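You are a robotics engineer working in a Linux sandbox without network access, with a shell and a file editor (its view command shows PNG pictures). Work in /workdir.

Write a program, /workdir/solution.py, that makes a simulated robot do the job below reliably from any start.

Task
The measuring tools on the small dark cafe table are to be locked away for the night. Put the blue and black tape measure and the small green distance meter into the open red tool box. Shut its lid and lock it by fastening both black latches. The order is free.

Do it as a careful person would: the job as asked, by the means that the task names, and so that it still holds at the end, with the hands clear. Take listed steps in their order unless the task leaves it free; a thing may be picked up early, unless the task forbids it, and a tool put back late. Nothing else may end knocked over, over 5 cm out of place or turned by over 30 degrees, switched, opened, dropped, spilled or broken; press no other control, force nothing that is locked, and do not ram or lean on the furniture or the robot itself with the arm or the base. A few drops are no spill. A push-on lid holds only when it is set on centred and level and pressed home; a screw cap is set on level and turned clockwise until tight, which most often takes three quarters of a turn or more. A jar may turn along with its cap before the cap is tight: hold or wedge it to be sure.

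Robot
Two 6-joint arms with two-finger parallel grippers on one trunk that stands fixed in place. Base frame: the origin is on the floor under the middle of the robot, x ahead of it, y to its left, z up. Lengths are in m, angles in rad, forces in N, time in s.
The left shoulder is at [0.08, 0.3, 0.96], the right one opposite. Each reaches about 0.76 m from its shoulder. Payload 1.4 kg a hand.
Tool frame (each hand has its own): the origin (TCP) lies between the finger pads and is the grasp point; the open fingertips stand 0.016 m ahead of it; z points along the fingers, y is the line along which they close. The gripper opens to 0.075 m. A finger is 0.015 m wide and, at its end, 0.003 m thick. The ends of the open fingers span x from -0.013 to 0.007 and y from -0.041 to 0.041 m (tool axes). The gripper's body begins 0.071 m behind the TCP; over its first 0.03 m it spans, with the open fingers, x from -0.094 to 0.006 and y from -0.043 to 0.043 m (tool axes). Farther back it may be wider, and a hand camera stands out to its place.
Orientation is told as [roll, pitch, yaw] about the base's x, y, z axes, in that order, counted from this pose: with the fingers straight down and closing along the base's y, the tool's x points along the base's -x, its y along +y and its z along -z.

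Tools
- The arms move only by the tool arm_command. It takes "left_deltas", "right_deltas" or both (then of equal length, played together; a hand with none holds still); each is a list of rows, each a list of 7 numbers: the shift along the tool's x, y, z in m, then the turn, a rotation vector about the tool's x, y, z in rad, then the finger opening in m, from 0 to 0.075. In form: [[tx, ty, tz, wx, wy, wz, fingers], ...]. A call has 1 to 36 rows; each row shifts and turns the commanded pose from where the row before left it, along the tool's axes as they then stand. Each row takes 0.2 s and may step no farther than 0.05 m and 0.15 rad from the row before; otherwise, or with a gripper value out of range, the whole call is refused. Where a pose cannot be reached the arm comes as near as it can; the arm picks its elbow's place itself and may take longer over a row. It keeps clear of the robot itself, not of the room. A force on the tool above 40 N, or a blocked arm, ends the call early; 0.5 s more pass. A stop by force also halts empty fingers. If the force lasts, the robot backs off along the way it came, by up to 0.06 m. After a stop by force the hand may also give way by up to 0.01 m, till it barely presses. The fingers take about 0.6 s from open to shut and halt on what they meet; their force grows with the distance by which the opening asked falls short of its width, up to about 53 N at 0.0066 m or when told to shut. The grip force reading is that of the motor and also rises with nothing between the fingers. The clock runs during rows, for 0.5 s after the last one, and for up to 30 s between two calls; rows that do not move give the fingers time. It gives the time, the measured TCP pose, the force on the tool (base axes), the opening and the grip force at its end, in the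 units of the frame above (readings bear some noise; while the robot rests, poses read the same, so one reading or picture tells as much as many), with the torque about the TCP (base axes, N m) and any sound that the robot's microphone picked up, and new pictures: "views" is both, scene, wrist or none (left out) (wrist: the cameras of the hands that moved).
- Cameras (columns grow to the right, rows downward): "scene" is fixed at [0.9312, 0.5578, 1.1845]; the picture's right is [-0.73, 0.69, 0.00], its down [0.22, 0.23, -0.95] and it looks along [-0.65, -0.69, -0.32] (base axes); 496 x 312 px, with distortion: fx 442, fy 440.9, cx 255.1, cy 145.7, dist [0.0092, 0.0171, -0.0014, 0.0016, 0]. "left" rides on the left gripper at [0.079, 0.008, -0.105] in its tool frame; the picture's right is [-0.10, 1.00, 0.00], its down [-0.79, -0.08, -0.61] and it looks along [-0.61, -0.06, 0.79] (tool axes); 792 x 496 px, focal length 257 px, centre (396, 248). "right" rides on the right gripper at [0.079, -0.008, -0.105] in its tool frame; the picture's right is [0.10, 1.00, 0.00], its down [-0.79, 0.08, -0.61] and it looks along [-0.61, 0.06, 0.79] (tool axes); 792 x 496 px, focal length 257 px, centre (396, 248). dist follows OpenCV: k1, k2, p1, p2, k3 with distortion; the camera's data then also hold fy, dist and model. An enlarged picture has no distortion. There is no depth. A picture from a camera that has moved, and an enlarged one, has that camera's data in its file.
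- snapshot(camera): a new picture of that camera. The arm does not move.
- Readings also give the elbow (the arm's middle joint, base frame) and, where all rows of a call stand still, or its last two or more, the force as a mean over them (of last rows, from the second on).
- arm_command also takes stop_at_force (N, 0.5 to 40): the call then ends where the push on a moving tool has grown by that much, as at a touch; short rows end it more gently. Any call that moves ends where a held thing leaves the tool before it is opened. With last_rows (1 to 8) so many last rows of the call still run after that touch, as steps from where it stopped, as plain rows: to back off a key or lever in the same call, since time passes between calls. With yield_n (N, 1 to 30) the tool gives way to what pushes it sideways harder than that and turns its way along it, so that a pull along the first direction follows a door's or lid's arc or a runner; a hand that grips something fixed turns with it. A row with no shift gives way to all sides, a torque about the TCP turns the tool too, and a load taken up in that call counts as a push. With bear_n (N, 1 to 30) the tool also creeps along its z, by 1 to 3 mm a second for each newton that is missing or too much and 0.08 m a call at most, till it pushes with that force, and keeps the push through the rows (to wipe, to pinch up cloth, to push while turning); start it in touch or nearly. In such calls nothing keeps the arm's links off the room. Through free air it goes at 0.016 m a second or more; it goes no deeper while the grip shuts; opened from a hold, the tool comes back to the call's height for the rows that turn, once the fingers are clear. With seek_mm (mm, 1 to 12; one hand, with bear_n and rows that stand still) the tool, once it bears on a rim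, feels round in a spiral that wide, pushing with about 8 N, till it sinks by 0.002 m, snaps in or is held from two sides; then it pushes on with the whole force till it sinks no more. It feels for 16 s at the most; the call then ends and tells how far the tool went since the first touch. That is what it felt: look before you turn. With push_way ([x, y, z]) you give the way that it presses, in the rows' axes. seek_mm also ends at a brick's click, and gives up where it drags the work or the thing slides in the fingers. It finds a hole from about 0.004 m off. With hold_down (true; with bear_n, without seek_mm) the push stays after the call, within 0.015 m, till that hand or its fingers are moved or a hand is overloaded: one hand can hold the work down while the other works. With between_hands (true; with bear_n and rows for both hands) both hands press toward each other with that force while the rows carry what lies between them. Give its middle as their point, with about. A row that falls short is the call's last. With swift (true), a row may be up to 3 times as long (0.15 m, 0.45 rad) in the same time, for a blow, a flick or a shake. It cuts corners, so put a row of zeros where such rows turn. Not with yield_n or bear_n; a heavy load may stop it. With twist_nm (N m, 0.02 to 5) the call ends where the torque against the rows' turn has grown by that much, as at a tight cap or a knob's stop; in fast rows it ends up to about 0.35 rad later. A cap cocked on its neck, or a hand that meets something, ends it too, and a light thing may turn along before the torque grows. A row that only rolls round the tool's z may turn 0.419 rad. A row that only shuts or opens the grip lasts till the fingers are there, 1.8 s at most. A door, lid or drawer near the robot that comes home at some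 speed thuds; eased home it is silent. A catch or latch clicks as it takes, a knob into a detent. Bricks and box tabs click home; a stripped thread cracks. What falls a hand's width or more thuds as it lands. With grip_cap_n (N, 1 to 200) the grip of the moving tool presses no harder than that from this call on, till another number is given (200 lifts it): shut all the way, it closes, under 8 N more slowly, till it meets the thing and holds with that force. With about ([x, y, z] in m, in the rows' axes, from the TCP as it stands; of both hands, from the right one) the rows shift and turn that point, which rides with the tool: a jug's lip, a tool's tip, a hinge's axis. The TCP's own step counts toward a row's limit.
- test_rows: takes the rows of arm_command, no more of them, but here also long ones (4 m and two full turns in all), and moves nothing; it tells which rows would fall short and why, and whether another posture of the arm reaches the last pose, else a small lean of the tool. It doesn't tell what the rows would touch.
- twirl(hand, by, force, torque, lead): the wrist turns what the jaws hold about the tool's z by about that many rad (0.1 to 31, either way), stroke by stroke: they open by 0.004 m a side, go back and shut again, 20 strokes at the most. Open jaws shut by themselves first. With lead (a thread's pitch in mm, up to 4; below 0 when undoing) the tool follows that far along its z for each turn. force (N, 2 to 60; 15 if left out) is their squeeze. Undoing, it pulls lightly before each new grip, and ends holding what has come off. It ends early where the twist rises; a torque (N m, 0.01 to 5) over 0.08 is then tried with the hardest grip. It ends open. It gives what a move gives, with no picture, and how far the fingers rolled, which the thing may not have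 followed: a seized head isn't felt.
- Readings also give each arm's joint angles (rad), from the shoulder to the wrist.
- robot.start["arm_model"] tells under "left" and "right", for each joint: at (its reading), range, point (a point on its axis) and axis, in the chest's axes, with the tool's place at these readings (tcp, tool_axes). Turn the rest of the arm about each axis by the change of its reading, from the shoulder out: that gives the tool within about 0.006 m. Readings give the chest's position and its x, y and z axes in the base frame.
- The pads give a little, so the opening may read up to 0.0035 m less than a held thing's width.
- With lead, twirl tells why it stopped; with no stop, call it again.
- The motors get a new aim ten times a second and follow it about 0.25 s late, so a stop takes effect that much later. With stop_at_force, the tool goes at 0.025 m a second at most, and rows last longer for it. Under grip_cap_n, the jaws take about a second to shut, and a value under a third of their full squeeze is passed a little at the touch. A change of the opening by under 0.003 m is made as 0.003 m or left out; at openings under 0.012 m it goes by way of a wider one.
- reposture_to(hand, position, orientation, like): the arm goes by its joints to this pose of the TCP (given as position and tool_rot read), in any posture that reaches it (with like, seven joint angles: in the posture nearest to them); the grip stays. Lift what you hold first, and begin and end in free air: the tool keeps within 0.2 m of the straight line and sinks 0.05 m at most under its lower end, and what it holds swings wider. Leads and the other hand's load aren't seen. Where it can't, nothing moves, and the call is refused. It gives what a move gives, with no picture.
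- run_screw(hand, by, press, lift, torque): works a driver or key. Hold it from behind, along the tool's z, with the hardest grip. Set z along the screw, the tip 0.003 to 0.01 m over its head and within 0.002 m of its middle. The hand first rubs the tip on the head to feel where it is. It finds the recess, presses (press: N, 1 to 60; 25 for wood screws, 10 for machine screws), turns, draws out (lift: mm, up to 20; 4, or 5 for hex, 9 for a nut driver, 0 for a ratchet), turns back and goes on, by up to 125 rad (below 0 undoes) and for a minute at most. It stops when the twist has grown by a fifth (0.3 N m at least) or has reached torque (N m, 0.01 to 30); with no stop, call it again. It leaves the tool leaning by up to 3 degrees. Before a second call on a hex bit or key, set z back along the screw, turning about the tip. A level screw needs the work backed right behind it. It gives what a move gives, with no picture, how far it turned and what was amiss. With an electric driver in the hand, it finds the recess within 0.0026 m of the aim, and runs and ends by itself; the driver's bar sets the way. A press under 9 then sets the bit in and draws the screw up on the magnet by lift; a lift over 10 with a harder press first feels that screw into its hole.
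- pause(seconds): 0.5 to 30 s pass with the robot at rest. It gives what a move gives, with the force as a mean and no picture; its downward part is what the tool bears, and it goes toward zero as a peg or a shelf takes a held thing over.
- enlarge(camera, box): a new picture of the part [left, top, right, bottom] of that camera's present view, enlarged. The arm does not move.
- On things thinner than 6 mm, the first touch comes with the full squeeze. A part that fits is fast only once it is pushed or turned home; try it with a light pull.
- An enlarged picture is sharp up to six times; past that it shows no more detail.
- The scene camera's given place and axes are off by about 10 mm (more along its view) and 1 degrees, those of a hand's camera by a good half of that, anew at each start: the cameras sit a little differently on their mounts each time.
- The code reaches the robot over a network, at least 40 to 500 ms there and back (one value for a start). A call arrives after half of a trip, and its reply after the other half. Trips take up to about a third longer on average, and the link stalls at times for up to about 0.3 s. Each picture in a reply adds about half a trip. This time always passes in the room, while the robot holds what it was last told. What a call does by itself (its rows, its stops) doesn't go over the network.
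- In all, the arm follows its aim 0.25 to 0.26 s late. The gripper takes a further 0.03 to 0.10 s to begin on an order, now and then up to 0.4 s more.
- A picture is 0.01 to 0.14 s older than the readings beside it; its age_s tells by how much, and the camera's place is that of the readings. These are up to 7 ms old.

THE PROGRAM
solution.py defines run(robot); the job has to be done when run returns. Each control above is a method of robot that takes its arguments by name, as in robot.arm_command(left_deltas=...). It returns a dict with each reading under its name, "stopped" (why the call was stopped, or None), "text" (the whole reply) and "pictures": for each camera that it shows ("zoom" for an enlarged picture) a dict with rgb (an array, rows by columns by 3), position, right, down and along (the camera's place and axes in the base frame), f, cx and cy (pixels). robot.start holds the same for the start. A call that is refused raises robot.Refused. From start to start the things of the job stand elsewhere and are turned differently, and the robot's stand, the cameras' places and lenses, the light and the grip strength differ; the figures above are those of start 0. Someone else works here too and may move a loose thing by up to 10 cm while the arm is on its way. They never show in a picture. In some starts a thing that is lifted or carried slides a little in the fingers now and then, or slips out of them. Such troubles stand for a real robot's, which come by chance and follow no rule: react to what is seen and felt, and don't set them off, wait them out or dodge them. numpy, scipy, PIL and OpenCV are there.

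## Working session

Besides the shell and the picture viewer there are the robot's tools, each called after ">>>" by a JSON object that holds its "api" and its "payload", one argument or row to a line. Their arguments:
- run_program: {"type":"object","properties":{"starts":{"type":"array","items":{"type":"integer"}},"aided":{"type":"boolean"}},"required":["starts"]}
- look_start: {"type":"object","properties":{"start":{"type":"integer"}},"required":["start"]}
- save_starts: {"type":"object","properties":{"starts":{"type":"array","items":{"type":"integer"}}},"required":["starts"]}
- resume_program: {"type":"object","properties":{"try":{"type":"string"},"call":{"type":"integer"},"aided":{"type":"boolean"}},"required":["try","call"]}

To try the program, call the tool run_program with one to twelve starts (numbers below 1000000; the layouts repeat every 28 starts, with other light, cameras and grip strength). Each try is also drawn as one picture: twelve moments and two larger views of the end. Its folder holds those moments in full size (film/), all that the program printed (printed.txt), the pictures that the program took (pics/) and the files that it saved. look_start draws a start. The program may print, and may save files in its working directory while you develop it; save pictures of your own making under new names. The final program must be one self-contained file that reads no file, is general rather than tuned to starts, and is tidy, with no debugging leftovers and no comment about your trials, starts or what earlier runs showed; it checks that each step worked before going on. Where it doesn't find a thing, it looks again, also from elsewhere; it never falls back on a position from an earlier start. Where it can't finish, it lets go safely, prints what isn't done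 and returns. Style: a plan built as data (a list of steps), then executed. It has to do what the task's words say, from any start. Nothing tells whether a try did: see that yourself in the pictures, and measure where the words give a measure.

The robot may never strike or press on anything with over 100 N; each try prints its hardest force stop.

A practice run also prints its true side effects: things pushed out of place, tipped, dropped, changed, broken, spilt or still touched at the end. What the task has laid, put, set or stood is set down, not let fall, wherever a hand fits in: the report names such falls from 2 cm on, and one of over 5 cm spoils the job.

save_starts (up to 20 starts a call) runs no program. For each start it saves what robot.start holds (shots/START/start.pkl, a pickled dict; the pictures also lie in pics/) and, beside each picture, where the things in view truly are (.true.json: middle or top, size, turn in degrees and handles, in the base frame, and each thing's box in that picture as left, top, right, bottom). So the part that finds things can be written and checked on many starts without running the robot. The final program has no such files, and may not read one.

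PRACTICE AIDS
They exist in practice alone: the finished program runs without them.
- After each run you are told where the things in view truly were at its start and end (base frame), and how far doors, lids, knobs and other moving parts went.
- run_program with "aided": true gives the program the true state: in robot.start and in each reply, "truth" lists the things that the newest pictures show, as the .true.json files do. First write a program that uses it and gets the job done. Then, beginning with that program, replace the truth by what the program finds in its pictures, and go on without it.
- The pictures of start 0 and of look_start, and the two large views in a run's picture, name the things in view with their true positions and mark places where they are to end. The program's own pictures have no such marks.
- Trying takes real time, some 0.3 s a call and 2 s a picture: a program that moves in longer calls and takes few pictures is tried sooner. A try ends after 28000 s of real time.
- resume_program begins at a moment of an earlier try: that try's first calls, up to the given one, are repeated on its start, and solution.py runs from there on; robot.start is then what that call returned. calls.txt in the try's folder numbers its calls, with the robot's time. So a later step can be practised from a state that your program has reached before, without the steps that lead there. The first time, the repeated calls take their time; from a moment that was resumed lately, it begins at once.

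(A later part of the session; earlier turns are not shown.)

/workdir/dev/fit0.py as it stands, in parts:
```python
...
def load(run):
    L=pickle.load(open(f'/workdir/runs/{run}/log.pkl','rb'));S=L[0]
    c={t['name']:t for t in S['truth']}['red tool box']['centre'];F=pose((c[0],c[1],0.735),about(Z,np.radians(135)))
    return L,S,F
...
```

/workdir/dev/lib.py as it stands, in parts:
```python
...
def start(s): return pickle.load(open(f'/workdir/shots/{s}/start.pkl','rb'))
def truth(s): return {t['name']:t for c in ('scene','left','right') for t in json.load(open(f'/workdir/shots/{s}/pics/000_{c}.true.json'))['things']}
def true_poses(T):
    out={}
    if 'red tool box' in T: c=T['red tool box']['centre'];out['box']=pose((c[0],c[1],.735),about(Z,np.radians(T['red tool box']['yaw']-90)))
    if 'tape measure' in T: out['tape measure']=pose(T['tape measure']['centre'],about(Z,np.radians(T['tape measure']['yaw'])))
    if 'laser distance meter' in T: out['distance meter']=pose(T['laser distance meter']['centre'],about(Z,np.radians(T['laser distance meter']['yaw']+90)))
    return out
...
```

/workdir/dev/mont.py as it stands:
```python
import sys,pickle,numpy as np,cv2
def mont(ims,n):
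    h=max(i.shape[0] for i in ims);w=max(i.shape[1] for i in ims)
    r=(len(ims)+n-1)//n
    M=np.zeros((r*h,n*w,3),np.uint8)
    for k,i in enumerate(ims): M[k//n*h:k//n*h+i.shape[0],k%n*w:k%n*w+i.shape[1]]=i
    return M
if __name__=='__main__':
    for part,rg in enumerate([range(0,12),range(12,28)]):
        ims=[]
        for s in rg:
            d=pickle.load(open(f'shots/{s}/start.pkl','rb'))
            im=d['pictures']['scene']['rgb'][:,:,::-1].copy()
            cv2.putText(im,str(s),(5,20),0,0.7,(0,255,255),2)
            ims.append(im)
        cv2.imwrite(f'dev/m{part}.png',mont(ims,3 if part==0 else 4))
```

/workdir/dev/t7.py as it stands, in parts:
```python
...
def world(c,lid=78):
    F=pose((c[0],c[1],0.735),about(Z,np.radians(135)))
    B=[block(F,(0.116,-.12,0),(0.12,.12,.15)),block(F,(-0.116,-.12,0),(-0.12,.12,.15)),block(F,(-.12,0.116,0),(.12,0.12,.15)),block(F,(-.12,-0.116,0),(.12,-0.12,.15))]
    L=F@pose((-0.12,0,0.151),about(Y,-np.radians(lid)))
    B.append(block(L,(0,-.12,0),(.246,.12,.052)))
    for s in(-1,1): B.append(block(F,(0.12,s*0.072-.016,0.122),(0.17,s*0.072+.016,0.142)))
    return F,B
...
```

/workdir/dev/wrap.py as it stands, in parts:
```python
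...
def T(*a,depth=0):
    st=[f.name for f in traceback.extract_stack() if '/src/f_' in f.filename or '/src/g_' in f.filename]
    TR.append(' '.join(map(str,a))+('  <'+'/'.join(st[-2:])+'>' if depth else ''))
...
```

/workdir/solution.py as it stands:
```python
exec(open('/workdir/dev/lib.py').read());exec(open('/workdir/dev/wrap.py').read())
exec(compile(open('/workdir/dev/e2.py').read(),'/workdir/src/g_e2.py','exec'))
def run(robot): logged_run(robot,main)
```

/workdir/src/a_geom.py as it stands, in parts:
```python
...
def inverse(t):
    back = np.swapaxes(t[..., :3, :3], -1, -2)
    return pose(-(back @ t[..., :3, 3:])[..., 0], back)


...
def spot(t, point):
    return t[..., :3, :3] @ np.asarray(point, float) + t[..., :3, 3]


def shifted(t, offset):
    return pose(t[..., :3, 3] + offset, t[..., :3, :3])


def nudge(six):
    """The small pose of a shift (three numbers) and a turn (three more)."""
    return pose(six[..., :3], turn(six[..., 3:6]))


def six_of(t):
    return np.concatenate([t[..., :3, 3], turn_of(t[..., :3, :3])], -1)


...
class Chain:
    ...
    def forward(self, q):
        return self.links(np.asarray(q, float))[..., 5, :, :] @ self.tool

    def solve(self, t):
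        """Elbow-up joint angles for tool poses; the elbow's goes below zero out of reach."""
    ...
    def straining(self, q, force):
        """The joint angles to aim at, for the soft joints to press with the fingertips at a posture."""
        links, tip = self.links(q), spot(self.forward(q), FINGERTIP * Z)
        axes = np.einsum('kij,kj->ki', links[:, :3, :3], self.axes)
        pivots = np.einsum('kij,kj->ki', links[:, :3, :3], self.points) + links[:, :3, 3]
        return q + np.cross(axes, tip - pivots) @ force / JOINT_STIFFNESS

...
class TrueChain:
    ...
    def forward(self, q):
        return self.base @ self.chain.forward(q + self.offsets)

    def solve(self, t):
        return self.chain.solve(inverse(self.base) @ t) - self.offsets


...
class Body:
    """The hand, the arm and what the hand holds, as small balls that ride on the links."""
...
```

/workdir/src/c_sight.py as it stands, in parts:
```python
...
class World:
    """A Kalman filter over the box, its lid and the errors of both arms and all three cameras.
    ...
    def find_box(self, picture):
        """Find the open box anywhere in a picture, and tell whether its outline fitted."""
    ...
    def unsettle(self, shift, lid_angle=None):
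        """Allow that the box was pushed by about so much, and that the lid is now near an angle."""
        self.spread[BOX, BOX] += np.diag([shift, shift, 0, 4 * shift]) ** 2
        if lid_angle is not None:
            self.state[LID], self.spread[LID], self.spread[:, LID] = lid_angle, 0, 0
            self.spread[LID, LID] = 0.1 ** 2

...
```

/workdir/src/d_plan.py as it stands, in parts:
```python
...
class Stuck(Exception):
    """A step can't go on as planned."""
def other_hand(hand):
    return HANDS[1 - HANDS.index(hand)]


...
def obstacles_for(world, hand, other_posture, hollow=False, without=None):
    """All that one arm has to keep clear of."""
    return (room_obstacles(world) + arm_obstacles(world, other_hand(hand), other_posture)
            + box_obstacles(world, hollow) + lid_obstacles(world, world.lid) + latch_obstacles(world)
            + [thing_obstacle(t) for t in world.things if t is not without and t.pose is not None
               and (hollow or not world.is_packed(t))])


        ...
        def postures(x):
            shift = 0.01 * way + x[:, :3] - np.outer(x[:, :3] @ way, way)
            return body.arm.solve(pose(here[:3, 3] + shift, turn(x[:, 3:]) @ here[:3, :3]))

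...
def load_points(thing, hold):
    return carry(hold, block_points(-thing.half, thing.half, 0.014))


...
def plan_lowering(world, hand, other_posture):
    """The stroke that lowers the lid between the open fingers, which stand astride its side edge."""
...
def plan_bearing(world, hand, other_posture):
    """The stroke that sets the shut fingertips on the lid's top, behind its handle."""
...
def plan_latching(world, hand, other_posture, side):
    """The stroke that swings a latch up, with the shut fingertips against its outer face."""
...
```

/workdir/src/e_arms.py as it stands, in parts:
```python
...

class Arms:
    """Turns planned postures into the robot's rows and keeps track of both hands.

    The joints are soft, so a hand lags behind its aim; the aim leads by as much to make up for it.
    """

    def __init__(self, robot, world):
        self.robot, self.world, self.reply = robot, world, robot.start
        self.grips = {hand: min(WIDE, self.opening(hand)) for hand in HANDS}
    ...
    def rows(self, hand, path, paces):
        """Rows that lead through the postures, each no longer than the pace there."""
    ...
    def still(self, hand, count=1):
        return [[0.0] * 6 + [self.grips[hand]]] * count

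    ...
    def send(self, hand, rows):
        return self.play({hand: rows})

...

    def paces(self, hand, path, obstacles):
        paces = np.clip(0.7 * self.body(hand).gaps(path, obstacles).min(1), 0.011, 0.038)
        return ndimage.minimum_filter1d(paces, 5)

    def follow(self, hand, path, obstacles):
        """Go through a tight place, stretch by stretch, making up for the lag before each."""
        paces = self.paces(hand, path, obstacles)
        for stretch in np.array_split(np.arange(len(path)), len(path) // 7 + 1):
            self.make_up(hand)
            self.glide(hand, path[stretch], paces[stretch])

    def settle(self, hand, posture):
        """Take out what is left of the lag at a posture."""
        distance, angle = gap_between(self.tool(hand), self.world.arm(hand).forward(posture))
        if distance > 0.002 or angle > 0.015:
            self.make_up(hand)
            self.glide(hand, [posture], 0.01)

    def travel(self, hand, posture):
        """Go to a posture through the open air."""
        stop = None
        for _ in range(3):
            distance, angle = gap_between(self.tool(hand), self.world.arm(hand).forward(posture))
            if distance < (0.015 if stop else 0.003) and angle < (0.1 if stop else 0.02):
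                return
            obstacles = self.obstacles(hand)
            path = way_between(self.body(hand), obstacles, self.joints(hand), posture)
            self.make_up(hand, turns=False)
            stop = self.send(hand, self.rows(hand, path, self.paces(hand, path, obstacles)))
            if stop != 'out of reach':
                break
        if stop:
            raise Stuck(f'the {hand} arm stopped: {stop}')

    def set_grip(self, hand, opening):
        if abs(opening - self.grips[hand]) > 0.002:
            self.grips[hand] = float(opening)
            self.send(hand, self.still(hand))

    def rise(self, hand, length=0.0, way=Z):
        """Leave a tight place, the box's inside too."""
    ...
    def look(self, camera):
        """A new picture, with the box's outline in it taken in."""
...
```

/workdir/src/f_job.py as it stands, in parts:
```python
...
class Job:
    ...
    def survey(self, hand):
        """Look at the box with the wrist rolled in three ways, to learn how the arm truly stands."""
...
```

```bash
cd /workdir; sed -n '/^#74 /,$p' runs/010_start4/trace.txt | cut -c1-150 | grep -v 'look' | sed 's/\[0.5.*//' | grep -v '^#.*n3' | paste - - | cut -c1-170 | head -20; echo; sed -n '/^#4[0-9] /,$p' runs/010_start3/trace.txt | cut -c1-150 | grep -v 'look' | sed 's/\[0.[56].*//' | head -44
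```

```text
tip [130.2   73.85 164.74] [15.19  1.98  3.35] [-2.59  2.55 14.1 ]	   TRUE [-0.0, 0.0, 4.9] 
tip [128.39  74.17 163.89] [15.73  1.33  3.53] [-2.81  2.25 12.2 ]	   TRUE [-0.0, 0.0, 4.9] 
tip [129.58  74.49 163.74] [14.95  0.49  3.51] [-2.7   3.37 12.9 ]	   TRUE [-0.0, 0.0, 4.9] 
tip [129.87  74.71 163.17] [15.43  0.67  3.69] [-3.12  1.86 12.6 ]	   TRUE [-0.0, 0.0, 4.6] 
tip [129.07  74.4  163.34] [16.2   0.48  3.13] [-3.57  2.28 13.5 ]	   TRUE [-0.0, 0.0, 4.9] 
tip [128.84  75.31 162.68] [17.1   0.69  4.23] [-3.21  2.71 13.1 ]	   TRUE [-0.0, 0.0, 4.6] 
tip [127.79  75.66 161.09] [16.01  0.17  3.61] [-3.26  2.95 12.5 ]	   TRUE [-0.0, 0.0, 4.8] 
tip [129.27  75.66 160.04] [14.05  0.08  2.8 ] [-4.03  2.24 13.  ]	   TRUE [-0.0, 0.0, 5.1] 
Traceback (most recent call last):	  File "<string>", line 64, in logged_run
  File "/workdir/src/g_e2.py", line 28, in main	KeyError: 'left_mean force'
	cpu 18

   TRUE [-0.0, 6.0, 80.0] [0.499, -0.113, 0.81] -136.0
#41 t89 l n3 p[43.86  3.98 91.74] F[-4.7  5.9  1.1] o0.0   <main>
tip [130.1  -72.36 162.93] [8.48 0.52 1.78] [ 3.08  8.36 23.5 ]
   TRUE [-0.0, 5.6, 80.0] 
#43 t90 l n3 p[44.34  3.86 91.78] F[-5.6  6.2  1.9] o0.0   <main>
tip [127.75 -72.35 163.22] [ 8.55 -0.17  1.91] [ 3.5   7.62 22.4 ]
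   TRUE [-0.0, 5.1, 80.0] 
#45 t92 l n3 p[44.85  3.73 91.75] F[-5.3  7.9  2.1] o0.0   <main>
tip [127.09 -72.25 162.05] [10.46 -0.62  2.31] [ 2.39  5.87 21.5 ]
   TRUE [-0.0, 5.1, 80.0] 
#47 t93 l n3 p[45.23  3.57 91.77] F[-6.1  8.   1.9] o0.0   <main>
tip [126.95 -71.54 162.63] [11.46 -0.71  2.36] [ 2.51  6.26 20.6 ]
   TRUE [-0.0, 4.8, 80.0] 
#49 t94 l n3 p[45.72  3.38 91.78] F[-7.6  9.3  2. ] o0.0   <main>
tip [125.88 -72.11 162.49] [12.35 -1.69  1.64] [ 2.27  5.5  19.8 ]
   TRUE [-0.0, 4.6, 80.0] 
#51 t96 l n3 p[46.24  3.17 91.73] F[-5.7  9.1  1. ] o0.0   <main>
tip [125.39 -71.91 162.63] [12.51 -1.4   2.27] [ 0.54  5.92 19.4 ]
   TRUE [-0.0, 4.6, 80.0] 
#53 t97 l n3 p[46.55  2.79 91.92] F[-5.6  9.7  2.5] o0.0  heard: click  <main>
tip [125.17 -68.43 163.24] [11.94 -1.51  2.06] [ 2.    6.05 20.2 ]
   TRUE [-0.0, -0.0, 80.0] 
#55 t99 l n8 p[43.48  7.78 92.25] F[ 2.4 -0.1 -1.8] o0.0   <main>
   TRUE [-0.0, 0.0, 80.0] 
   TRUE [-0.0, 0.0, 80.0] 
#58 t104 l n12 p[30.9  -0.28 87.79] F[ 0.9 -0.2 -1.2] o0.0   <main>
   TRUE [-0.0, 0.0, 80.0] 
#60 t108 l n19 p[34.62 -4.72 89.95] F[-0.7  1.7 -2.2] o0.0   <main>
#61 t110 l n7 p[35.58 -5.78 92.91] F[-2.   5.6  1.8] o0.0   <main>
tip [133.31  71.47 170.75]
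   TRUE [-0.0, 0.0, 5.2] 
#63 t111 l n3 p[35.66 -5.84 92.92] F[-6.7 11.2  3.1] o0.0   <main>
tip [132.11  71.63 170.46] [12.45 -1.29  3.41] [ 0.65  5.59 18.5 ]
   TRUE [-0.0, 0.0, 4.2] 
#65 t113 l n3 p[36.01 -6.22 93.09] F[-6.3 10.5  3. ] o0.0  heard: click  <main>
tip [127.2   72.23 171.97] [13.41 -1.09  3.51] [ 0.35  6.63 19.5 ]
   TRUE [-0.0, 0.0, -0.0] 
#67 t115 l n7 p[32.61 -2.15 93.53] F[ 1.1 -2.4 -2.8] o0.0   <main>
   TRUE [-0.0, 0.0, 0.0] 
   TRUE [-0.0, 0.0, 0.0] 
#70 t116 r n2 p[44.23 -5.2  95.05] F[-3.  -4.8  3.3] o0.0   <main>
tip [ 98.07   9.23 197.84]
#71 t118 r n2 p[40.97 -6.43 95.76] F[-3.5 -3.6 -3.2] o0.0   <main>
tip [110.    44.47 205.75]
```

```bash
cd /workdir/dev; export OMP_NUM_THREADS=1 OPENBLAS_NUM_THREADS=1; cat > v5.py <<'E'
from lib import *
data=[]
for f in sorted(glob.glob('/workdir/runs/*/log.pkl')):
  log=pickle.load(open(f,'rb'));W=World(log[0][2])
  J=lambda r,h:np.array(r[h+'_joint angles'])[W.chains[h].used]
  aim={h:W.chains[h].forward(J(log[0][2],h)) for h in HANDS};dead=set();seq={h:[] for h in HANDS}
  for n,(name,kw,r) in enumerate(log):
    if name!='arm_command':
        if name not in('start','snapshot'): dead|=set(HANDS)
        continue
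    for h in HANDS:
      if h+'_deltas' not in kw: continue
      ch=W.chains[h]
      if 'bear_n' in kw or r['stopped'] or 'out of reach' in r['text'] or .01<r[h+'_opening']<.052 and r[h+'_grip_force']>10: dead.add(h)
      qs=[]
      for row in kw[h+'_deltas']: aim[h]=aim[h]@nudge(np.array(row[:6]));qs.append(ch.solve(aim[h]))
      if np.linalg.norm((aim[h]-ch.forward(J(r,h)))[:3,3])>.014: dead.add(h)
      if h not in dead: seq[h].append((np.array(qs),J(r,h)))
  for h in HANDS:
    if len(seq[h])>2: data.append((f.split('/')[-2],h,J(log[0][2],h),seq[h]))
def sim(w,b,q0,seq):
    out=[];q=q0
    for qs,m in seq:
        for c in qs: q=np.clip(q,c-b-w,c-b+w)
        out.append(m-q);q=m
    return np.array(out)
res=lambda x:np.vstack([sim(x[:6],x[6:],*d[2:]) for d in data])
x=least_squares(lambda x:res(x/1000).ravel()*1000,np.r_[[6]*6,[0]*6],loss='soft_l1',f_scale=3).x
print('w',x[:6],'b',x[6:]);print('n',len(res(x/1000)),'rms',res(x/1000).std(0)*1000,'raw',res(np.zeros(12)).std(0)*1000)
for d in data:
    y=least_squares(lambda y:np.r_[sim(y[:6]/1000,y[6:]/1000,*d[2:]).ravel()*1000,(y-x)*.3],x).x
    print(d[0],d[1][0],len(d[3]),y.round(),(sim(y[:6]/1000,y[6:]/1000,*d[2:]).std(0)*1000).round(1))
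E
python3 v5.py
```

```text
Traceback (most recent call last):
  File "/workdir/dev/v5.py", line 4, in <module>
    log=pickle.load(open(f,'rb'));W=World(log[0][2])
                                          ~~~~~~^^^
KeyError: 2
```

```bash
cd /workdir/dev; export OMP_NUM_THREADS=1 OPENBLAS_NUM_THREADS=1; sed -i "s#sorted(glob.glob('/workdir/runs/\*/log.pkl'))#sorted(glob.glob('/workdir/runs/*/log.pkl'))[5:]#" v5.py; python3 v5.py
```

```text
w [4.08 9.45 6.27 5.38 5.76 4.6 ] b [ 0.22 -0.53 -2.39 -0.05  0.17  1.06]
n 162 rms [3.32 5.31 5.58 9.31 3.55 4.93] raw [ 4.9  10.46  8.3  11.1   6.65  6.62]
006_start4 l 9 [ 6.  9.  7.  5.  5.  2. -1.  1. -3.  1. -0.  0.] [2.7 3.6 3.9 2.9 2.2 2.1]
007_start4 l 7 [ 3. 11.  6.  4.  6.  6.  3. -1. -1.  1.  0.  2.] [3.4 2.7 3.5 3.9 2.3 4.3]
007_start4 r 5 [ 4.  8.  2.  3.  5.  4.  2. -3.  2.  2.  1.  0.] [1.2 1.8 3.6 2.1 2.  1.8]
008_start4 l 9 [ 1. 13.  6.  8.  3.  1.  2.  4. -3. -3. -1.  5.] [3.  4.3 1.3 7.9 3.2 2.9]
008_start4 r 7 [ 5.  6.  7.  4.  7.  6. -0. -0. -2.  3.  0.  2.] [2.3 4.5 5.1 3.5 2.4 2.9]
009_start3 l 4 [ 3. 10.  9.  4.  4.  5. -2. -1. -2.  2. -1. -1.] [1.4 3.7 2.  4.  3.1 1. ]
009_start3 r 4 [ 1. 10. 11.  3.  6.  3. -2.  6. -4.  1. -2. -2.] [0.9 3.4 6.3 2.  3.  4.2]
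009_start4 l 5 [ 4.  6.  6.  7.  4.  3.  2. -4. -1. -1. -1.  4.] [2.3 4.4 5.3 1.7 1.5 1.7]
009_start4 r 13 [ 4. 11.  4.  7.  6.  6.  1. -2. -0. -1.  2.  5.] [ 3.4  5.4  4.4 12.8  4.4  7.7]
010_start3 l 10 [ 5. 10.  9. 10.  8.  6.  2. -1. -6. -3.  1.  1.] [ 4.   2.5  4.9 10.2  3.1  3.5]
010_start3 r 16 [ 3.  8.  5.  7.  6.  5. -3. -1. -2.  2.  0. -1.] [2.  4.3 3.9 7.3 2.8 6.9]
010_start4 l 9 [ 4.  7.  9.  9.  5.  3.  3. -2. -5. -2. -1.  2.] [3.6 3.3 4.3 7.8 2.6 2.8]
010_start4 r 15 [ 4. 12.  7.  8.  5.  7.  1. -3. -6.  4.  1. -1.] [ 1.5  7.   7.9 14.1  2.3  5.3]
011_start2 l 6 [ 4.  9.  5.  6.  8.  4.  0.  3. -1.  2.  0. -2.] [1.3 3.1 3.9 6.7 2.7 2.2]
011_start2 r 15 [ 5.  8.  7.  5.  4.  5. -1.  4. -0. -5.  1.  2.] [1.4 5.5 6.7 9.2 3.8 2.8]
011_start4 l 12 [ 3. 10.  9.  7.  6.  2.  2. -2. -5. -3. -1.  3.] [2.7 3.3 3.6 5.3 3.2 3.4]
011_start4 r 16 [ 5.  7.  5.  6.  8.  6. -0. -2. -1.  2.  0. -1.] [1.9 5.2 4.5 8.6 4.3 3.8]
```

```bash
cd /workdir; cp -r src src_bak_0828; python3 - <<'E'
s=open('src/e_arms.py').read()
a=s.index('class Arms:');b=s.index('    def paces(self')
new='''JOINT_DRAG = np.array([0.004, 0.0095, 0.0065, 0.0055, 0.0055, 0.0045])


class Arms:
    """Turns planned postures into the robot's rows and keeps track of both hands.

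    A soft joint lags behind its aim: by a drag against its last motion, and by a sag under load.
    The aims lead by both.
    """

    def __init__(self, robot, world):
        self.robot, self.world, self.reply = robot, world, robot.start
        self.grips = {hand: min(WIDE, self.opening(hand)) for hand in HANDS}
        self.aims = {hand: self.joints(hand) for hand in HANDS}
        self.drags = {hand: np.zeros(6) for hand in HANDS}
        self.sags = {hand: np.zeros(6) for hand in HANDS}
        self.loads = {hand: None for hand in HANDS}

    def joints(self, hand):
        return np.array(self.reply[hand + '_joint angles'])[self.world.chains[hand].used]

    def tool(self, hand):
        return self.world.arm(hand).forward(self.joints(hand))

    def opening(self, hand):
        return self.reply[hand + '_opening']

    def body(self, hand):
        load = self.loads[hand]
        opening = self.opening(hand) if load else self.grips[hand]
        return Body(self.world.arm(hand), opening, load_points(*load) if load else None)

    def obstacles(self, hand, hollow=False, without=None):
        if self.loads[hand]:
            without = self.loads[hand][0]
        return obstacles_for(self.world, hand, self.joints(other_hand(hand)), hollow, without)

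    def make_up(self, hand):
        """From now on, lead by the hand's present lag."""
        self.sags[hand] = (self.aims[hand] - self.drags[hand] - self.joints(hand)).clip(-0.06, 0.06)

    def led(self, hand, path):
        """The aims that make the arm go through some postures."""
        before, aims = self.aims[hand] - self.sags[hand] - self.drags[hand], []
        for posture in path:
            self.drags[hand] = (self.drags[hand] + 2 * (posture - before)).clip(-JOINT_DRAG, JOINT_DRAG)
            aims.append(posture + self.sags[hand] + self.drags[hand])
            before = posture
        return aims

    def moves(self, hand, aims):
        tools = self.world.chains[hand].forward(np.vstack([self.aims[hand], aims]))
        return six_of(inverse(tools[:-1]) @ tools[1:])

    def play(self, aims, paces, wait=1):
        """Go through aims, with one hand or both, by a pace a row; tell why it ended early, if it did."""
        clocks, steps = {}, {}
        for hand in aims:
            lengths = np.linalg.norm(self.moves(hand, aims[hand]).reshape(-1, 2, 3), axis=2) * (1, 0.29)
            clocks[hand] = np.r_[0, np.cumsum(lengths.max(1) / paces + 1e-6)]
        count = math.ceil(max(clock[-1] for clock in clocks.values()))
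        for hand, clock in clocks.items():
            ticks = np.arange(1, count + wait + 1) * clock[-1] / count
            steps[hand] = np.c_[tuple(np.interp(ticks, clock, angles)
                                      for angles in np.vstack([self.aims[hand], aims[hand]]).T)]
        for first in range(0, count + wait, 36):
            part = {hand: steps[hand][first:first + 36] for hand in aims}
            self.reply = self.robot.arm_command(**{
                hand + '_deltas': [[*move.tolist(), self.grips[hand]] for move in self.moves(hand, part[hand])]
                for hand in aims})
            stop = self.reply['stopped'] or ('out of reach' if 'out of reach' in self.reply['text'] else None)
            for hand in aims:
                self.aims[hand] = self.joints(hand) + self.sags[hand] + self.drags[hand] if stop else part[hand][-1]
            if stop:
                return stop
        return None

    def strain(self, postures, forces):
        """Let the fingertips, which touch something at these postures, press on it with these forces."""
        return self.play({hand: [self.world.chains[hand].straining(postures[hand], force) + self.sags[hand]]
                          for hand, force in forces.items()}, 0.012, 3)

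    def glide(self, hand, path, paces):
        """Go through postures in one go."""
        stop = self.play({hand: self.led(hand, path)}, paces)
        if stop:
            raise Stuck(f'the {hand} arm stopped: {stop}')

'''
s=s[:a]+new+s[b:]
s=s.replace('''            self.make_up(hand, turns=False)
            stop = self.send(hand, self.rows(hand, path, self.paces(hand, path, obstacles)))
''','''            self.make_up(hand)
            self.sags[hand] *= self.loads[hand] is not None
            stop = self.play({hand: self.led(hand, path)}, self.paces(hand, path, obstacles))
''')
s=s.replace('''            self.send(hand, self.still(hand))
''','''            self.play({hand: [self.aims[hand]]}, 0.01, 0)
''')
open('src/e_arms.py','w').write(s)
E
cat > dev/e3.py <<'E'
def main(robot):
    job=Job(robot);job.find_box();W,A=job.world,job.arms
    job.survey('left');job.survey('right');h='right';A.rise(h);A.set_grip(h,WIDE)
    def tr(cam='scene'):
        p=A.look(cam);t=robot._truth;T('   TRUE',[t[k]['now'] for k in ('red tool box lid','red tool box first latch','red tool box second latch')],t['red tool box']['centre'],t['red tool box']['yaw'])
    f=plan_lowering(W,h,A.joints('left'));Q=lambda *n:W.arm(h).solve(f(*n))
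    def tip(h): return spot(inverse(W.box())@A.tool(h),(0,0,FINGERTIP))*1000
    A.travel(h,Q(W.lid-.05,0.075));tr(h)
    A.make_up(h);A.glide(h,[Q(W.lid-.05,.04)],.011);A.make_up(h);A.glide(h,[Q(W.lid-.05,b) for b in np.linspace(.04,0,5)],0.011)
    A.glide(h,[Q(b) for b in np.linspace(W.lid-.05,.07,40)],0.012);W.unsettle(.003,.07);tr()
    A.make_up(h);A.glide(h,[Q(.03)],.005)
    A.glide(h,[Q(0.03,b) for b in np.linspace(0,.07,18)],0.005);W.unsettle(.003,.0);tr()
    A.rise(h,0.03);A.set_grip(h,0.0);A.set_grip('left',0.0)
    f=plan_bearing(W,h,A.joints('left'))
    A.travel(h,Q(.05));A.make_up(h);A.glide(h,[Q(.002)],.01)
    B=W.box()[:3,:3];anch={'right':Q(-.002)}
    def show(s):
        T(s,'tip',tip('left').round(1),(np.array(A.reply.get('left_mean force',A.reply['left_force']))@B).round(1),tip('right').round(),(np.array(A.reply.get('right_mean force',A.reply['right_force']))@B).round());tr('left')
    hold=lambda f:B@(1+.55*f,0,-6-.4*f)
    A.strain(anch,{'right':hold(0)});W.unsettle(.003);tr()
    h='left'
    for side,dz in((-1,-0.004),(1,0.004)):
        f=plan_latching(W,h,A.joints('right'),side)
        A.travel(h,Q(1.8,0.06));tr(h)
        A.make_up(h);A.glide(h,[Q(1.8,b) for b in (.04,0.02,0)]+[Q(b) for b in np.linspace(1.8,.3,12)],0.008);show('flipped')
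        P=lambda a,out,dz:W.arm(h).solve(shifted(f(a,out),dz*Z))
        A.glide(h,[P(.11,.012,dz)],.008);A.settle(h,P(.11,.012,dz));show('before')
        A.make_up(h);A.glide(h,[P(.11,0,dz)],.004);show('touch');anch[h]=P(.11,0,dz)
        for F in (3,5,7,9,11,13,15,0,8):
            stop=A.strain(anch,{'left':B@(-F,0,0),'right':hold(F)});W.unsettle(.001);show(F)
            if stop or robot._truth['red tool box %s latch'%('first','second')[side>0]]['now']<1: break
        A.strain(anch,{'left':B@(0,0,0),'right':hold(0)});show('eased')
        A.glide(h,[Q(0,b) for b in (.02,.04,.06)],0.012);W.latches[side]=0;show('off')
    A.strain(anch,{'right':np.zeros(3)});A.rise('right',.05);tr()
E
sed -i 's/e2/e3/g' solution.py; cat solution.py; grep -n "blend" src/*.py
```

```text
exec(open('/workdir/dev/lib.py').read());exec(open('/workdir/dev/wrap.py').read())
exec(compile(open('/workdir/dev/e3.py').read(),'/workdir/src/g_e3.py','exec'))
def run(robot): logged_run(robot,main)
src/a_geom.py:78:def blend(a, b, shares):
```

>>> {"api": "run_program", "payload": {
  "starts": [4,9],
  "aided": true
}}

```text
start 4: the program ran to its end; ended at 175 s after 95 calls; force stops 0; side effects: none; picture: runs/012_start4/film.png
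truly, at the start (base frame, m): tape measure middle [0.312, 0.024, 0.768], turned -160.0 degrees; laser distance meter middle [0.39, 0.214, 0.749], turned -103.0 degrees; red tool box lid middle [0.615, -0.162, 1.009], turned to 78.0 degrees (shut 0.0, open 100.0); red tool box first latch middle [0.477, 0.077, 0.863], turned to 80.0 degrees (shut 0.0, open 80.0); red tool box second latch middle [0.375, -0.024, 0.863], turned to 80.0 degrees (shut 0.0, open 80.0); measure key middle [0.375, 0.218, 0.768], slid to -0.0 (shut 0.0, open 0.004); work glove middle [0.614, 0.3, 0.764]; red tool box middle [0.53, -0.078, 0.81], turned -135.0 degrees; work glove middle [0.692, 0.379, 0.764]; open screw box middle [0.715, 0.164, 0.809], turned 135.0 degrees; chipboard offcut middle [0.732, 0.279, 0.743], turned 137.0 degrees; open screw box middle [0.82, 0.242, 0.804], turned -130.0 degrees; black flask middle [0.507, -0.709, 1.015], turned 135.0 degrees; crumpled cloth middle [0.723, -0.595, 0.902], turned 165.0 degrees
truly, at the end (base frame, m): tape measure middle [0.312, 0.024, 0.768], turned -160.0 degrees; laser distance meter middle [0.39, 0.214, 0.749], turned -103.0 degrees; red tool box lid middle [0.531, -0.077, 0.911], turned to -0.0 degrees (shut 0.0, open 100.0); red tool box first latch middle [0.493, 0.064, 0.885], turned to 0.0 degrees (shut 0.0, open 80.0); red tool box second latch middle [0.38, -0.026, 0.876], turned to 46.1 degrees (shut 0.0, open 80.0); red tool box middle [0.532, -0.078, 0.81], turned -135.0 degrees; measure key middle [0.375, 0.218, 0.768], slid to -0.0 (shut 0.0, open 0.004); work glove middle [0.614, 0.3, 0.764]; open screw box middle [0.715, 0.164, 0.809], turned 135.0 degrees
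truly, parts that move: red tool box lid turns from 0 (shut) to 100 (open) degrees: 78 at the start, -0 to 78 on the way, -0 at the end; red tool box first latch turns from 0 (shut) to 80 (open) degrees: 80 at the start, 0 to 80 on the way, 0 at the end; red tool box second latch turns from 0 (shut) to 80 (open) degrees: 80 at the start, 17.2 to 80 on the way, 46.1 at the end; measure key slides from 0 (shut) to 4 (open) mm: -0 at the start, -0 to -0 on the way, -0 at the end

start 9: the program ran to its end; ended at 149 s after 84 calls; force stops 0; side effects: none; picture: runs/012_start9/film.png
truly, at the start (base frame, m): tape measure middle [0.319, 0.08, 0.768], turned 8.0 degrees; laser distance meter middle [0.381, 0.207, 0.749], turned 52.0 degrees; red tool box lid middle [0.65, -0.127, 1.009], turned to 78.0 degrees (shut 0.0, open 100.0); red tool box first latch middle [0.512, 0.113, 0.863], turned to 80.0 degrees (shut 0.0, open 80.0); red tool box second latch middle [0.411, 0.011, 0.863], turned to 80.0 degrees (shut 0.0, open 80.0); measure key middle [0.393, 0.198, 0.768], slid to -0.0 (shut 0.0, open 0.004); work glove middle [0.65, 0.335, 0.764]; red tool box middle [0.566, -0.042, 0.81], turned -135.0 degrees; work glove middle [0.728, 0.415, 0.764]; open screw box middle [0.751, 0.199, 0.809], turned 135.0 degrees; chipboard offcut middle [0.767, 0.315, 0.743], turned 137.0 degrees; black flask middle [0.542, -0.674, 1.015], turned 135.0 degrees; masking tape roll middle [0.841, -0.361, 0.888], turned 135.0 degrees; masking tape roll middle [0.841, -0.361, 0.924], turned 135.0 degrees; crumpled cloth middle [0.759, -0.559, 0.902], turned 165.0 degrees
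truly, at the end (base frame, m): tape measure middle [0.319, 0.08, 0.768], turned 8.0 degrees; laser distance meter middle [0.381, 0.207, 0.749], turned 52.0 degrees; red tool box lid middle [0.568, -0.043, 0.911], turned to -0.0 degrees (shut 0.0, open 100.0); red tool box first latch middle [0.528, 0.099, 0.885], turned to 0.0 degrees (shut 0.0, open 80.0); red tool box second latch middle [0.426, -0.004, 0.885], turned to 0.1 degrees (shut 0.0, open 80.0); measure key middle [0.393, 0.198, 0.768], slid to -0.0 (shut 0.0, open 0.004); red tool box middle [0.568, -0.043, 0.81], turned -135.0 degrees; masking tape roll middle [0.841, -0.361, 0.924], turned 135.0 degrees; masking tape roll middle [0.841, -0.361, 0.888], turned 135.0 degrees; work glove middle [0.65, 0.335, 0.764]; open screw box middle [0.751, 0.199, 0.809], turned 135.0 degrees
truly, parts that move: red tool box lid turns from 0 (shut) to 100 (open) degrees: 78 at the start, -0 to 78 on the way, -0 at the end; red tool box first latch turns from 0 (shut) to 80 (open) degrees: 80 at the start, -0 to 80 on the way, 0 at the end; red tool box second latch turns from 0 (shut) to 80 (open) degrees: 80 at the start, 0.1 to 80 on the way, 0.1 at the end; measure key slides from 0 (shut) to 4 (open) mm: -0 at the start, -0 to -0 on the way, -0 at the end
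```

```bash
cd /workdir; cat > dev/lt.sh <<'E'
# latch trace, compact
grep -E '^(flipped|before|touch|eased|off|[0-9]+ tip|   TRUE)|heard|stopped' $1/trace.txt | sed -e 's/\[0\.[3-7].*//' -e 's/^#\([0-9]*\) .*\(heard.*\|stopped.*\)/#\1 \2/' | cut -c1-120 | awk '/TRUE/{print " ",$0;next}{printf "%s ",$0}'
E
for s in 4 9; do sh dev/lt.sh runs/012_start$s; done
```

```text
     TRUE [78.0, 80.0, 80.0] 
     TRUE [4.9, 80.0, 80.0] 
     TRUE [-0.0, 80.0, 80.0] 
     TRUE [-0.0, 80.0, 80.0] 
     TRUE [-0.0, 80.0, 80.0] 
flipped tip [139.8 -68.2 156.1] [ 0.7 -0.9 -2.9] [-79.  33. 200.] [-3.  0.  9.]      TRUE [-0.0, 16.3, 80.0] 
before tip [146.2 -70.1 160.7] [0.9 0.8 1.4] [-79.  33. 200.] [-2. -0. 10.]      TRUE [-0.0, 13.3, 80.0] 
touch tip [134.7 -73.8 158.1] [ 3.2 -1.1 -1.3] [-79.  33. 200.] [-2. -0.  9.]      TRUE [-0.0, 6.2, 80.0] 
3 tip [134.7 -74.1 158.2] [ 5.2 -0.5 -1.9] [-79.  33. 199.] [-5.  1. 11.]      TRUE [-0.0, 6.1, 80.0] 
5 tip [134.8 -73.9 158.7] [ 8.2  0.5 -1.4] [-77.  33. 198.] [-3.  4. 10.]      TRUE [-0.0, 5.8, 80.0] 
7 tip [134.7 -74.1 159.3] [10.   0.5 -1. ] [-77.  33. 197.] [-6.  3. 13.]      TRUE [-0.0, 5.7, 80.0] 
9 tip [134.2 -74.  159.8] [10.6 -0.4 -0.4] [-76.  32. 198.] [-7.  3. 14.]      TRUE [-0.0, 5.6, 80.0] 
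11 tip [134.9 -74.2 159.2] [12.5  0.6 -1.1] [-75.  33. 197.] [-3.  8. 13.]      TRUE [-0.0, 5.3, 80.0] 
13 tip [134.5 -73.7 159.1] [13.  -1.2 -2.5] [-74.  32. 197.] [-7.  6. 16.]      TRUE [-0.0, 5.2, 80.0] 
15 tip [133.1 -75.  159.2] [14.1 -0.7 -1.1] [-74.  32. 196.] [-8.  6. 17.]      TRUE [-0.0, 5.2, 80.0] 
#56 heard: click  <main> 0 tip [136.8 -74.2 158.5] [-1.5 -2.  -0.6] [-77.  32. 199.] [4. 8. 6.]      TRUE [-0.0, 0.1, 80.0] 
eased tip [136.5 -73.9 158.5] [-1.3 -1.7 -0. ] [-78.  33. 199.] [3. 6. 7.]      TRUE [-0.0, 0.1, 80.0] 
off tip [190.1 -72.3 160.8] [-3.1 -0.7 -0.6] [-78.  32. 199.] [3. 6. 7.]      TRUE [-0.0, 0.1, 80.0] 
     TRUE [-0.0, 0.1, 80.0] 
flipped tip [146.9  69.9 149.7] [ 0.9 -0.4 -2.9] [-79.  33. 199.] [3. 5. 7.]      TRUE [-0.0, 0.0, 31.3] 
before tip [147.   72.3 168.8] [-2.6 -0.7 -2. ] [-78.  33. 199.] [2. 5. 7.]      TRUE [-0.0, 0.0, 20.3] 
touch tip [135.   71.8 170.2] [ 3.2 -0.6  2.8] [-78.  33. 199.] [3. 5. 6.]      TRUE [-0.0, 0.0, 18.0] 
3 tip [131.5  69.6 172.2] [ 1.8 -0.3 -0.5] [-78.  33. 198.] [1. 6. 9.]      TRUE [-0.0, 0.0, 17.9] 
5 tip [128.1  67.9 177.4] [ 1.2  0.5 -1.4] [-77.  33. 198.] [-1.  6. 10.]      TRUE [-0.0, 0.0, 17.8] 
7 tip [124.7  67.1 180.5] [ 1.1 -0.4 -1.1] [-76.  33. 198.] [-2.  6. 11.]      TRUE [-0.0, 0.0, 17.7] 
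9 tip [121.8  65.3 185. ] [ 2.1 -0.3 -1.2] [-76.  33. 197.] [-6.  4. 14.]      TRUE [-0.0, 0.0, 17.7] 
11 tip [122.1  65.2 184.7] [ 4.9 -0.1  0. ] [-74.  34. 196.] [-4.  7. 13.]      TRUE [-0.0, 0.0, 17.6] 
13 tip [121.6  64.3 185.2] [ 8.1  1.  -0.5] [-74.  33. 197.] [-8.  6. 16.]      TRUE [-0.0, 0.0, 17.5] 
15 tip [121.3  64.1 185.9] [ 9.6  0.8 -0.2] [-73.  34. 197.] [-8.  6. 18.]      TRUE [-0.0, 0.0, 17.5] 
0 tip [133.8  71.8 172.6] [-0.7 -1.   1.5] [-77.  35. 199.] [2. 5. 7.]      TRUE [-0.0, 0.0, 17.4] 
8 tip [124.6  66.4 184.3] [ 2.8 -0.2 -0.1] [-76.  33. 198.] [-7.  2. 15.]      TRUE [-0.0, 0.0, 17.3] 
eased tip [133.1  71.4 171.1] [-0.6 -0.2  3.2] [-77.  34. 199.] [-2.  1.  9.]      TRUE [-0.0, 0.0, 17.2] 
off tip [191.2  74.4 162.6] [-2.4  1.1 -2.4] [-77.  34. 199.] [-1.  1.  9.]      TRUE [-0.0, 0.0, 46.1] 
     TRUE [-0.0, 0.0, 46.1] 
     TRUE [78.0, 80.0, 80.0] 
     TRUE [3.7, 80.0, 80.0] 
#22 heard: thud  <main>      TRUE [-0.0, 80.0, 80.0] 
     TRUE [-0.0, 80.0, 80.0] 
     TRUE [-0.0, 80.0, 80.0] 
flipped tip [143.8 -70.1 151.2] [ 1.   0.1 -4.2] [-73.  42. 201.] [-2.  1. 11.]      TRUE [-0.0, 26.0, 80.0] 
before tip [146.9 -71.  157.6] [ 0.8  1.8 -3.9] [-73.  42. 201.] [-2.  1. 10.]      TRUE [-0.0, 21.7, 80.0] 
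touch tip [134.9 -72.4 166. ] [6.8 2.3 3.8] [-73.  42. 201.] [-2.  0. 10.]      TRUE [-0.0, 5.3, 80.0] 
3 tip [135.1 -72.5 166.5] [ 6.3  0.3 -0.2] [-72.  42. 201.] [-1.  5. 10.]      TRUE [-0.0, 5.3, 80.0] 
5 tip [134.7 -72.1 166.4] [ 8.7  0.9 -0.3] [-71.  41. 200.] [-2.  6. 11.]      TRUE [-0.0, 4.9, 80.0] 
7 tip [134.7 -72.2 165.9] [10.7  1.5  0.2] [-70.  41. 200.] [-6.  4. 14.]      TRUE [-0.0, 4.2, 80.0] 
9 tip [134.6 -72.7 166.5] [12.2  0.8  1. ] [-70.  40. 199.] [-5.  6. 14.]      TRUE [-0.0, 4.0, 80.0] 
#48 heard: click  <main> 11 tip [130.8 -72.2 168.3] [10.5 -0.4 -0.3] [-69.  40. 199.] [-6.  6. 15.]      TRUE [-0.0, -0.0, 80.0] 
eased tip [133.9 -72.2 167.5] [-1.4 -1.2  0.4] [-72.  41. 202.] [1. 5. 7.]      TRUE [-0.0, 0.0, 80.0] 
off tip [189.1 -72.4 167.9] [-0.8  0.3 -3.3] [-72.  42. 202.] [2. 6. 7.]      TRUE [-0.0, 0.0, 80.0] 
     TRUE [-0.0, 0.0, 80.0] 
flipped tip [143.9  72.8 152.6] [ 0.5 -0.6 -3.1] [-73.  42. 201.] [1. 5. 6.]      TRUE [-0.0, 0.0, 22.9] 
before tip [145.8  72.4 166.5] [-0.9 -0.2 -1.3] [-73.  42. 201.] [1. 6. 6.]      TRUE [-0.0, 0.0, 16.1] 
touch tip [136.3  72.3 167.5] [6.5 0.9 2.3] [-72.  42. 201.] [1. 6. 7.]      TRUE [-0.0, 0.0, 6.0] 
3 tip [135.9  72.5 168.3] [5.7 0.1 1.4] [-71.  41. 201.] [-5.  1. 12.]      TRUE [-0.0, 0.0, 5.7] 
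5 tip [135.8  72.2 168.4] [7.8 1.  0.1] [-70.  41. 200.] [-2.  6. 11.]      TRUE [-0.0, 0.0, 5.5] 
7 tip [135.8  72.  168.5] [10.1  0.9 -1.7] [-69.  41. 200.] [-2.  8. 11.]      TRUE [-0.0, 0.0, 5.3] 
9 tip [135.9  72.  168.7] [11.1  0.3  0.3] [-69.  41. 199.] [-8.  3. 15.]      TRUE [-0.0, 0.0, 5.1] 
11 tip [136.2  72.1 168.7] [13.4  0.8  0.5] [-67.  41. 199.] [-7.  6. 15.]      TRUE [-0.0, 0.0, 5.0] 
13 tip [134.9  72.7 169.2] [13.8 -0.5 -0.5] [-66.  40. 199.] [-6.  6. 15.]      TRUE [-0.0, 0.0, 4.7] 
15 tip [135.4  72.4 169.4] [16.3  0.3 -0.7] [-65.  40. 198.] [-8.  7. 17.]      TRUE [-0.0, 0.0, 4.5] 
#76 heard: click  <main> 0 tip [139.1  72.5 166.5] [-1.5 -0.9  0.6] [-70.  41. 202.] [-1.  2.  9.]      TRUE [-0.0, 0.0, 0.1] 
eased tip [138.8  72.6 166.5] [-1.1 -0.9  0.4] [-70.  41. 202.] [-2.  1.  9.]      TRUE [-0.0, 0.0, 0.1] 
off tip [191.3  72.4 163.6] [-2.1 -0.1 -3.3] [-70.  41. 201.] [-3.  1.  9.]      TRUE [-0.0, 0.0, 0.1] 
     TRUE [-0.0, 0.0, 0.1] 
```

```bash
cd /workdir/dev; export OMP_NUM_THREADS=1 OPENBLAS_NUM_THREADS=1; ls ../shots | tr '\n' ' '; python3 - <<'E'
from lib import *
import os
for s in sorted(map(int,os.listdir('../shots')))[::2]:
    st=start(s);B=true_poses(truth(s))['box'];p=st['pictures']['scene'];e=spot(inverse(B),p['position'])
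    print(s,e,'off normal %.0f'%np.degrees(np.arctan2(-e[1],e[0]-.12)),'f',p['f'],p['rgb'].shape, st['pictures']['left']['f'])
E
```

```text
0 1 10 11 12 13 14 15 16 17 18 19 2 20 21 22 23 24 25 26 27 3 4 5 6 7 8 9 0 [ 0.17 -0.73  0.45] off normal 86 f 442.0 (312, 496, 3) 257.0
2 [-0.37 -0.91  0.55] off normal 118 f 442.0 (312, 496, 3) 257.0
4 [-0.02 -0.68  0.55] off normal 102 f 413.1 (312, 496, 3) 257.0
6 [ 0.91 -0.35  0.36] off normal 24 f 442.0 (312, 496, 3) 257.0
8 [ 0.02 -0.72  0.39] off normal 98 f 408.8 (312, 496, 3) 257.0
10 [ 0.09 -0.7   0.53] off normal 93 f 434.6 (312, 496, 3) 257.0
12 [ 0.13 -0.73  0.53] off normal 90 f 442.0 (312, 496, 3) 257.0
14 [ 0.98 -0.09  0.39] off normal 6 f 442.0 (312, 496, 3) 257.0
16 [-0.23 -0.61  0.5 ] off normal 120 f 373.9 (312, 496, 3) 257.0
18 [ 0.98 -0.14  0.37] off normal 9 f 435.5 (312, 496, 3) 257.0
20 [ 0.92 -0.11  0.42] off normal 8 f 435.9 (312, 496, 3) 257.0
22 [ 0.11 -0.71  0.53] off normal 91 f 442.0 (312, 496, 3) 257.0
24 [ 0.9  -0.3   0.38] off normal 21 f 432.5 (312, 496, 3) 257.0
26 [ 0.13 -0.7   0.43] off normal 89 f 411.8 (312, 496, 3) 257.0
```

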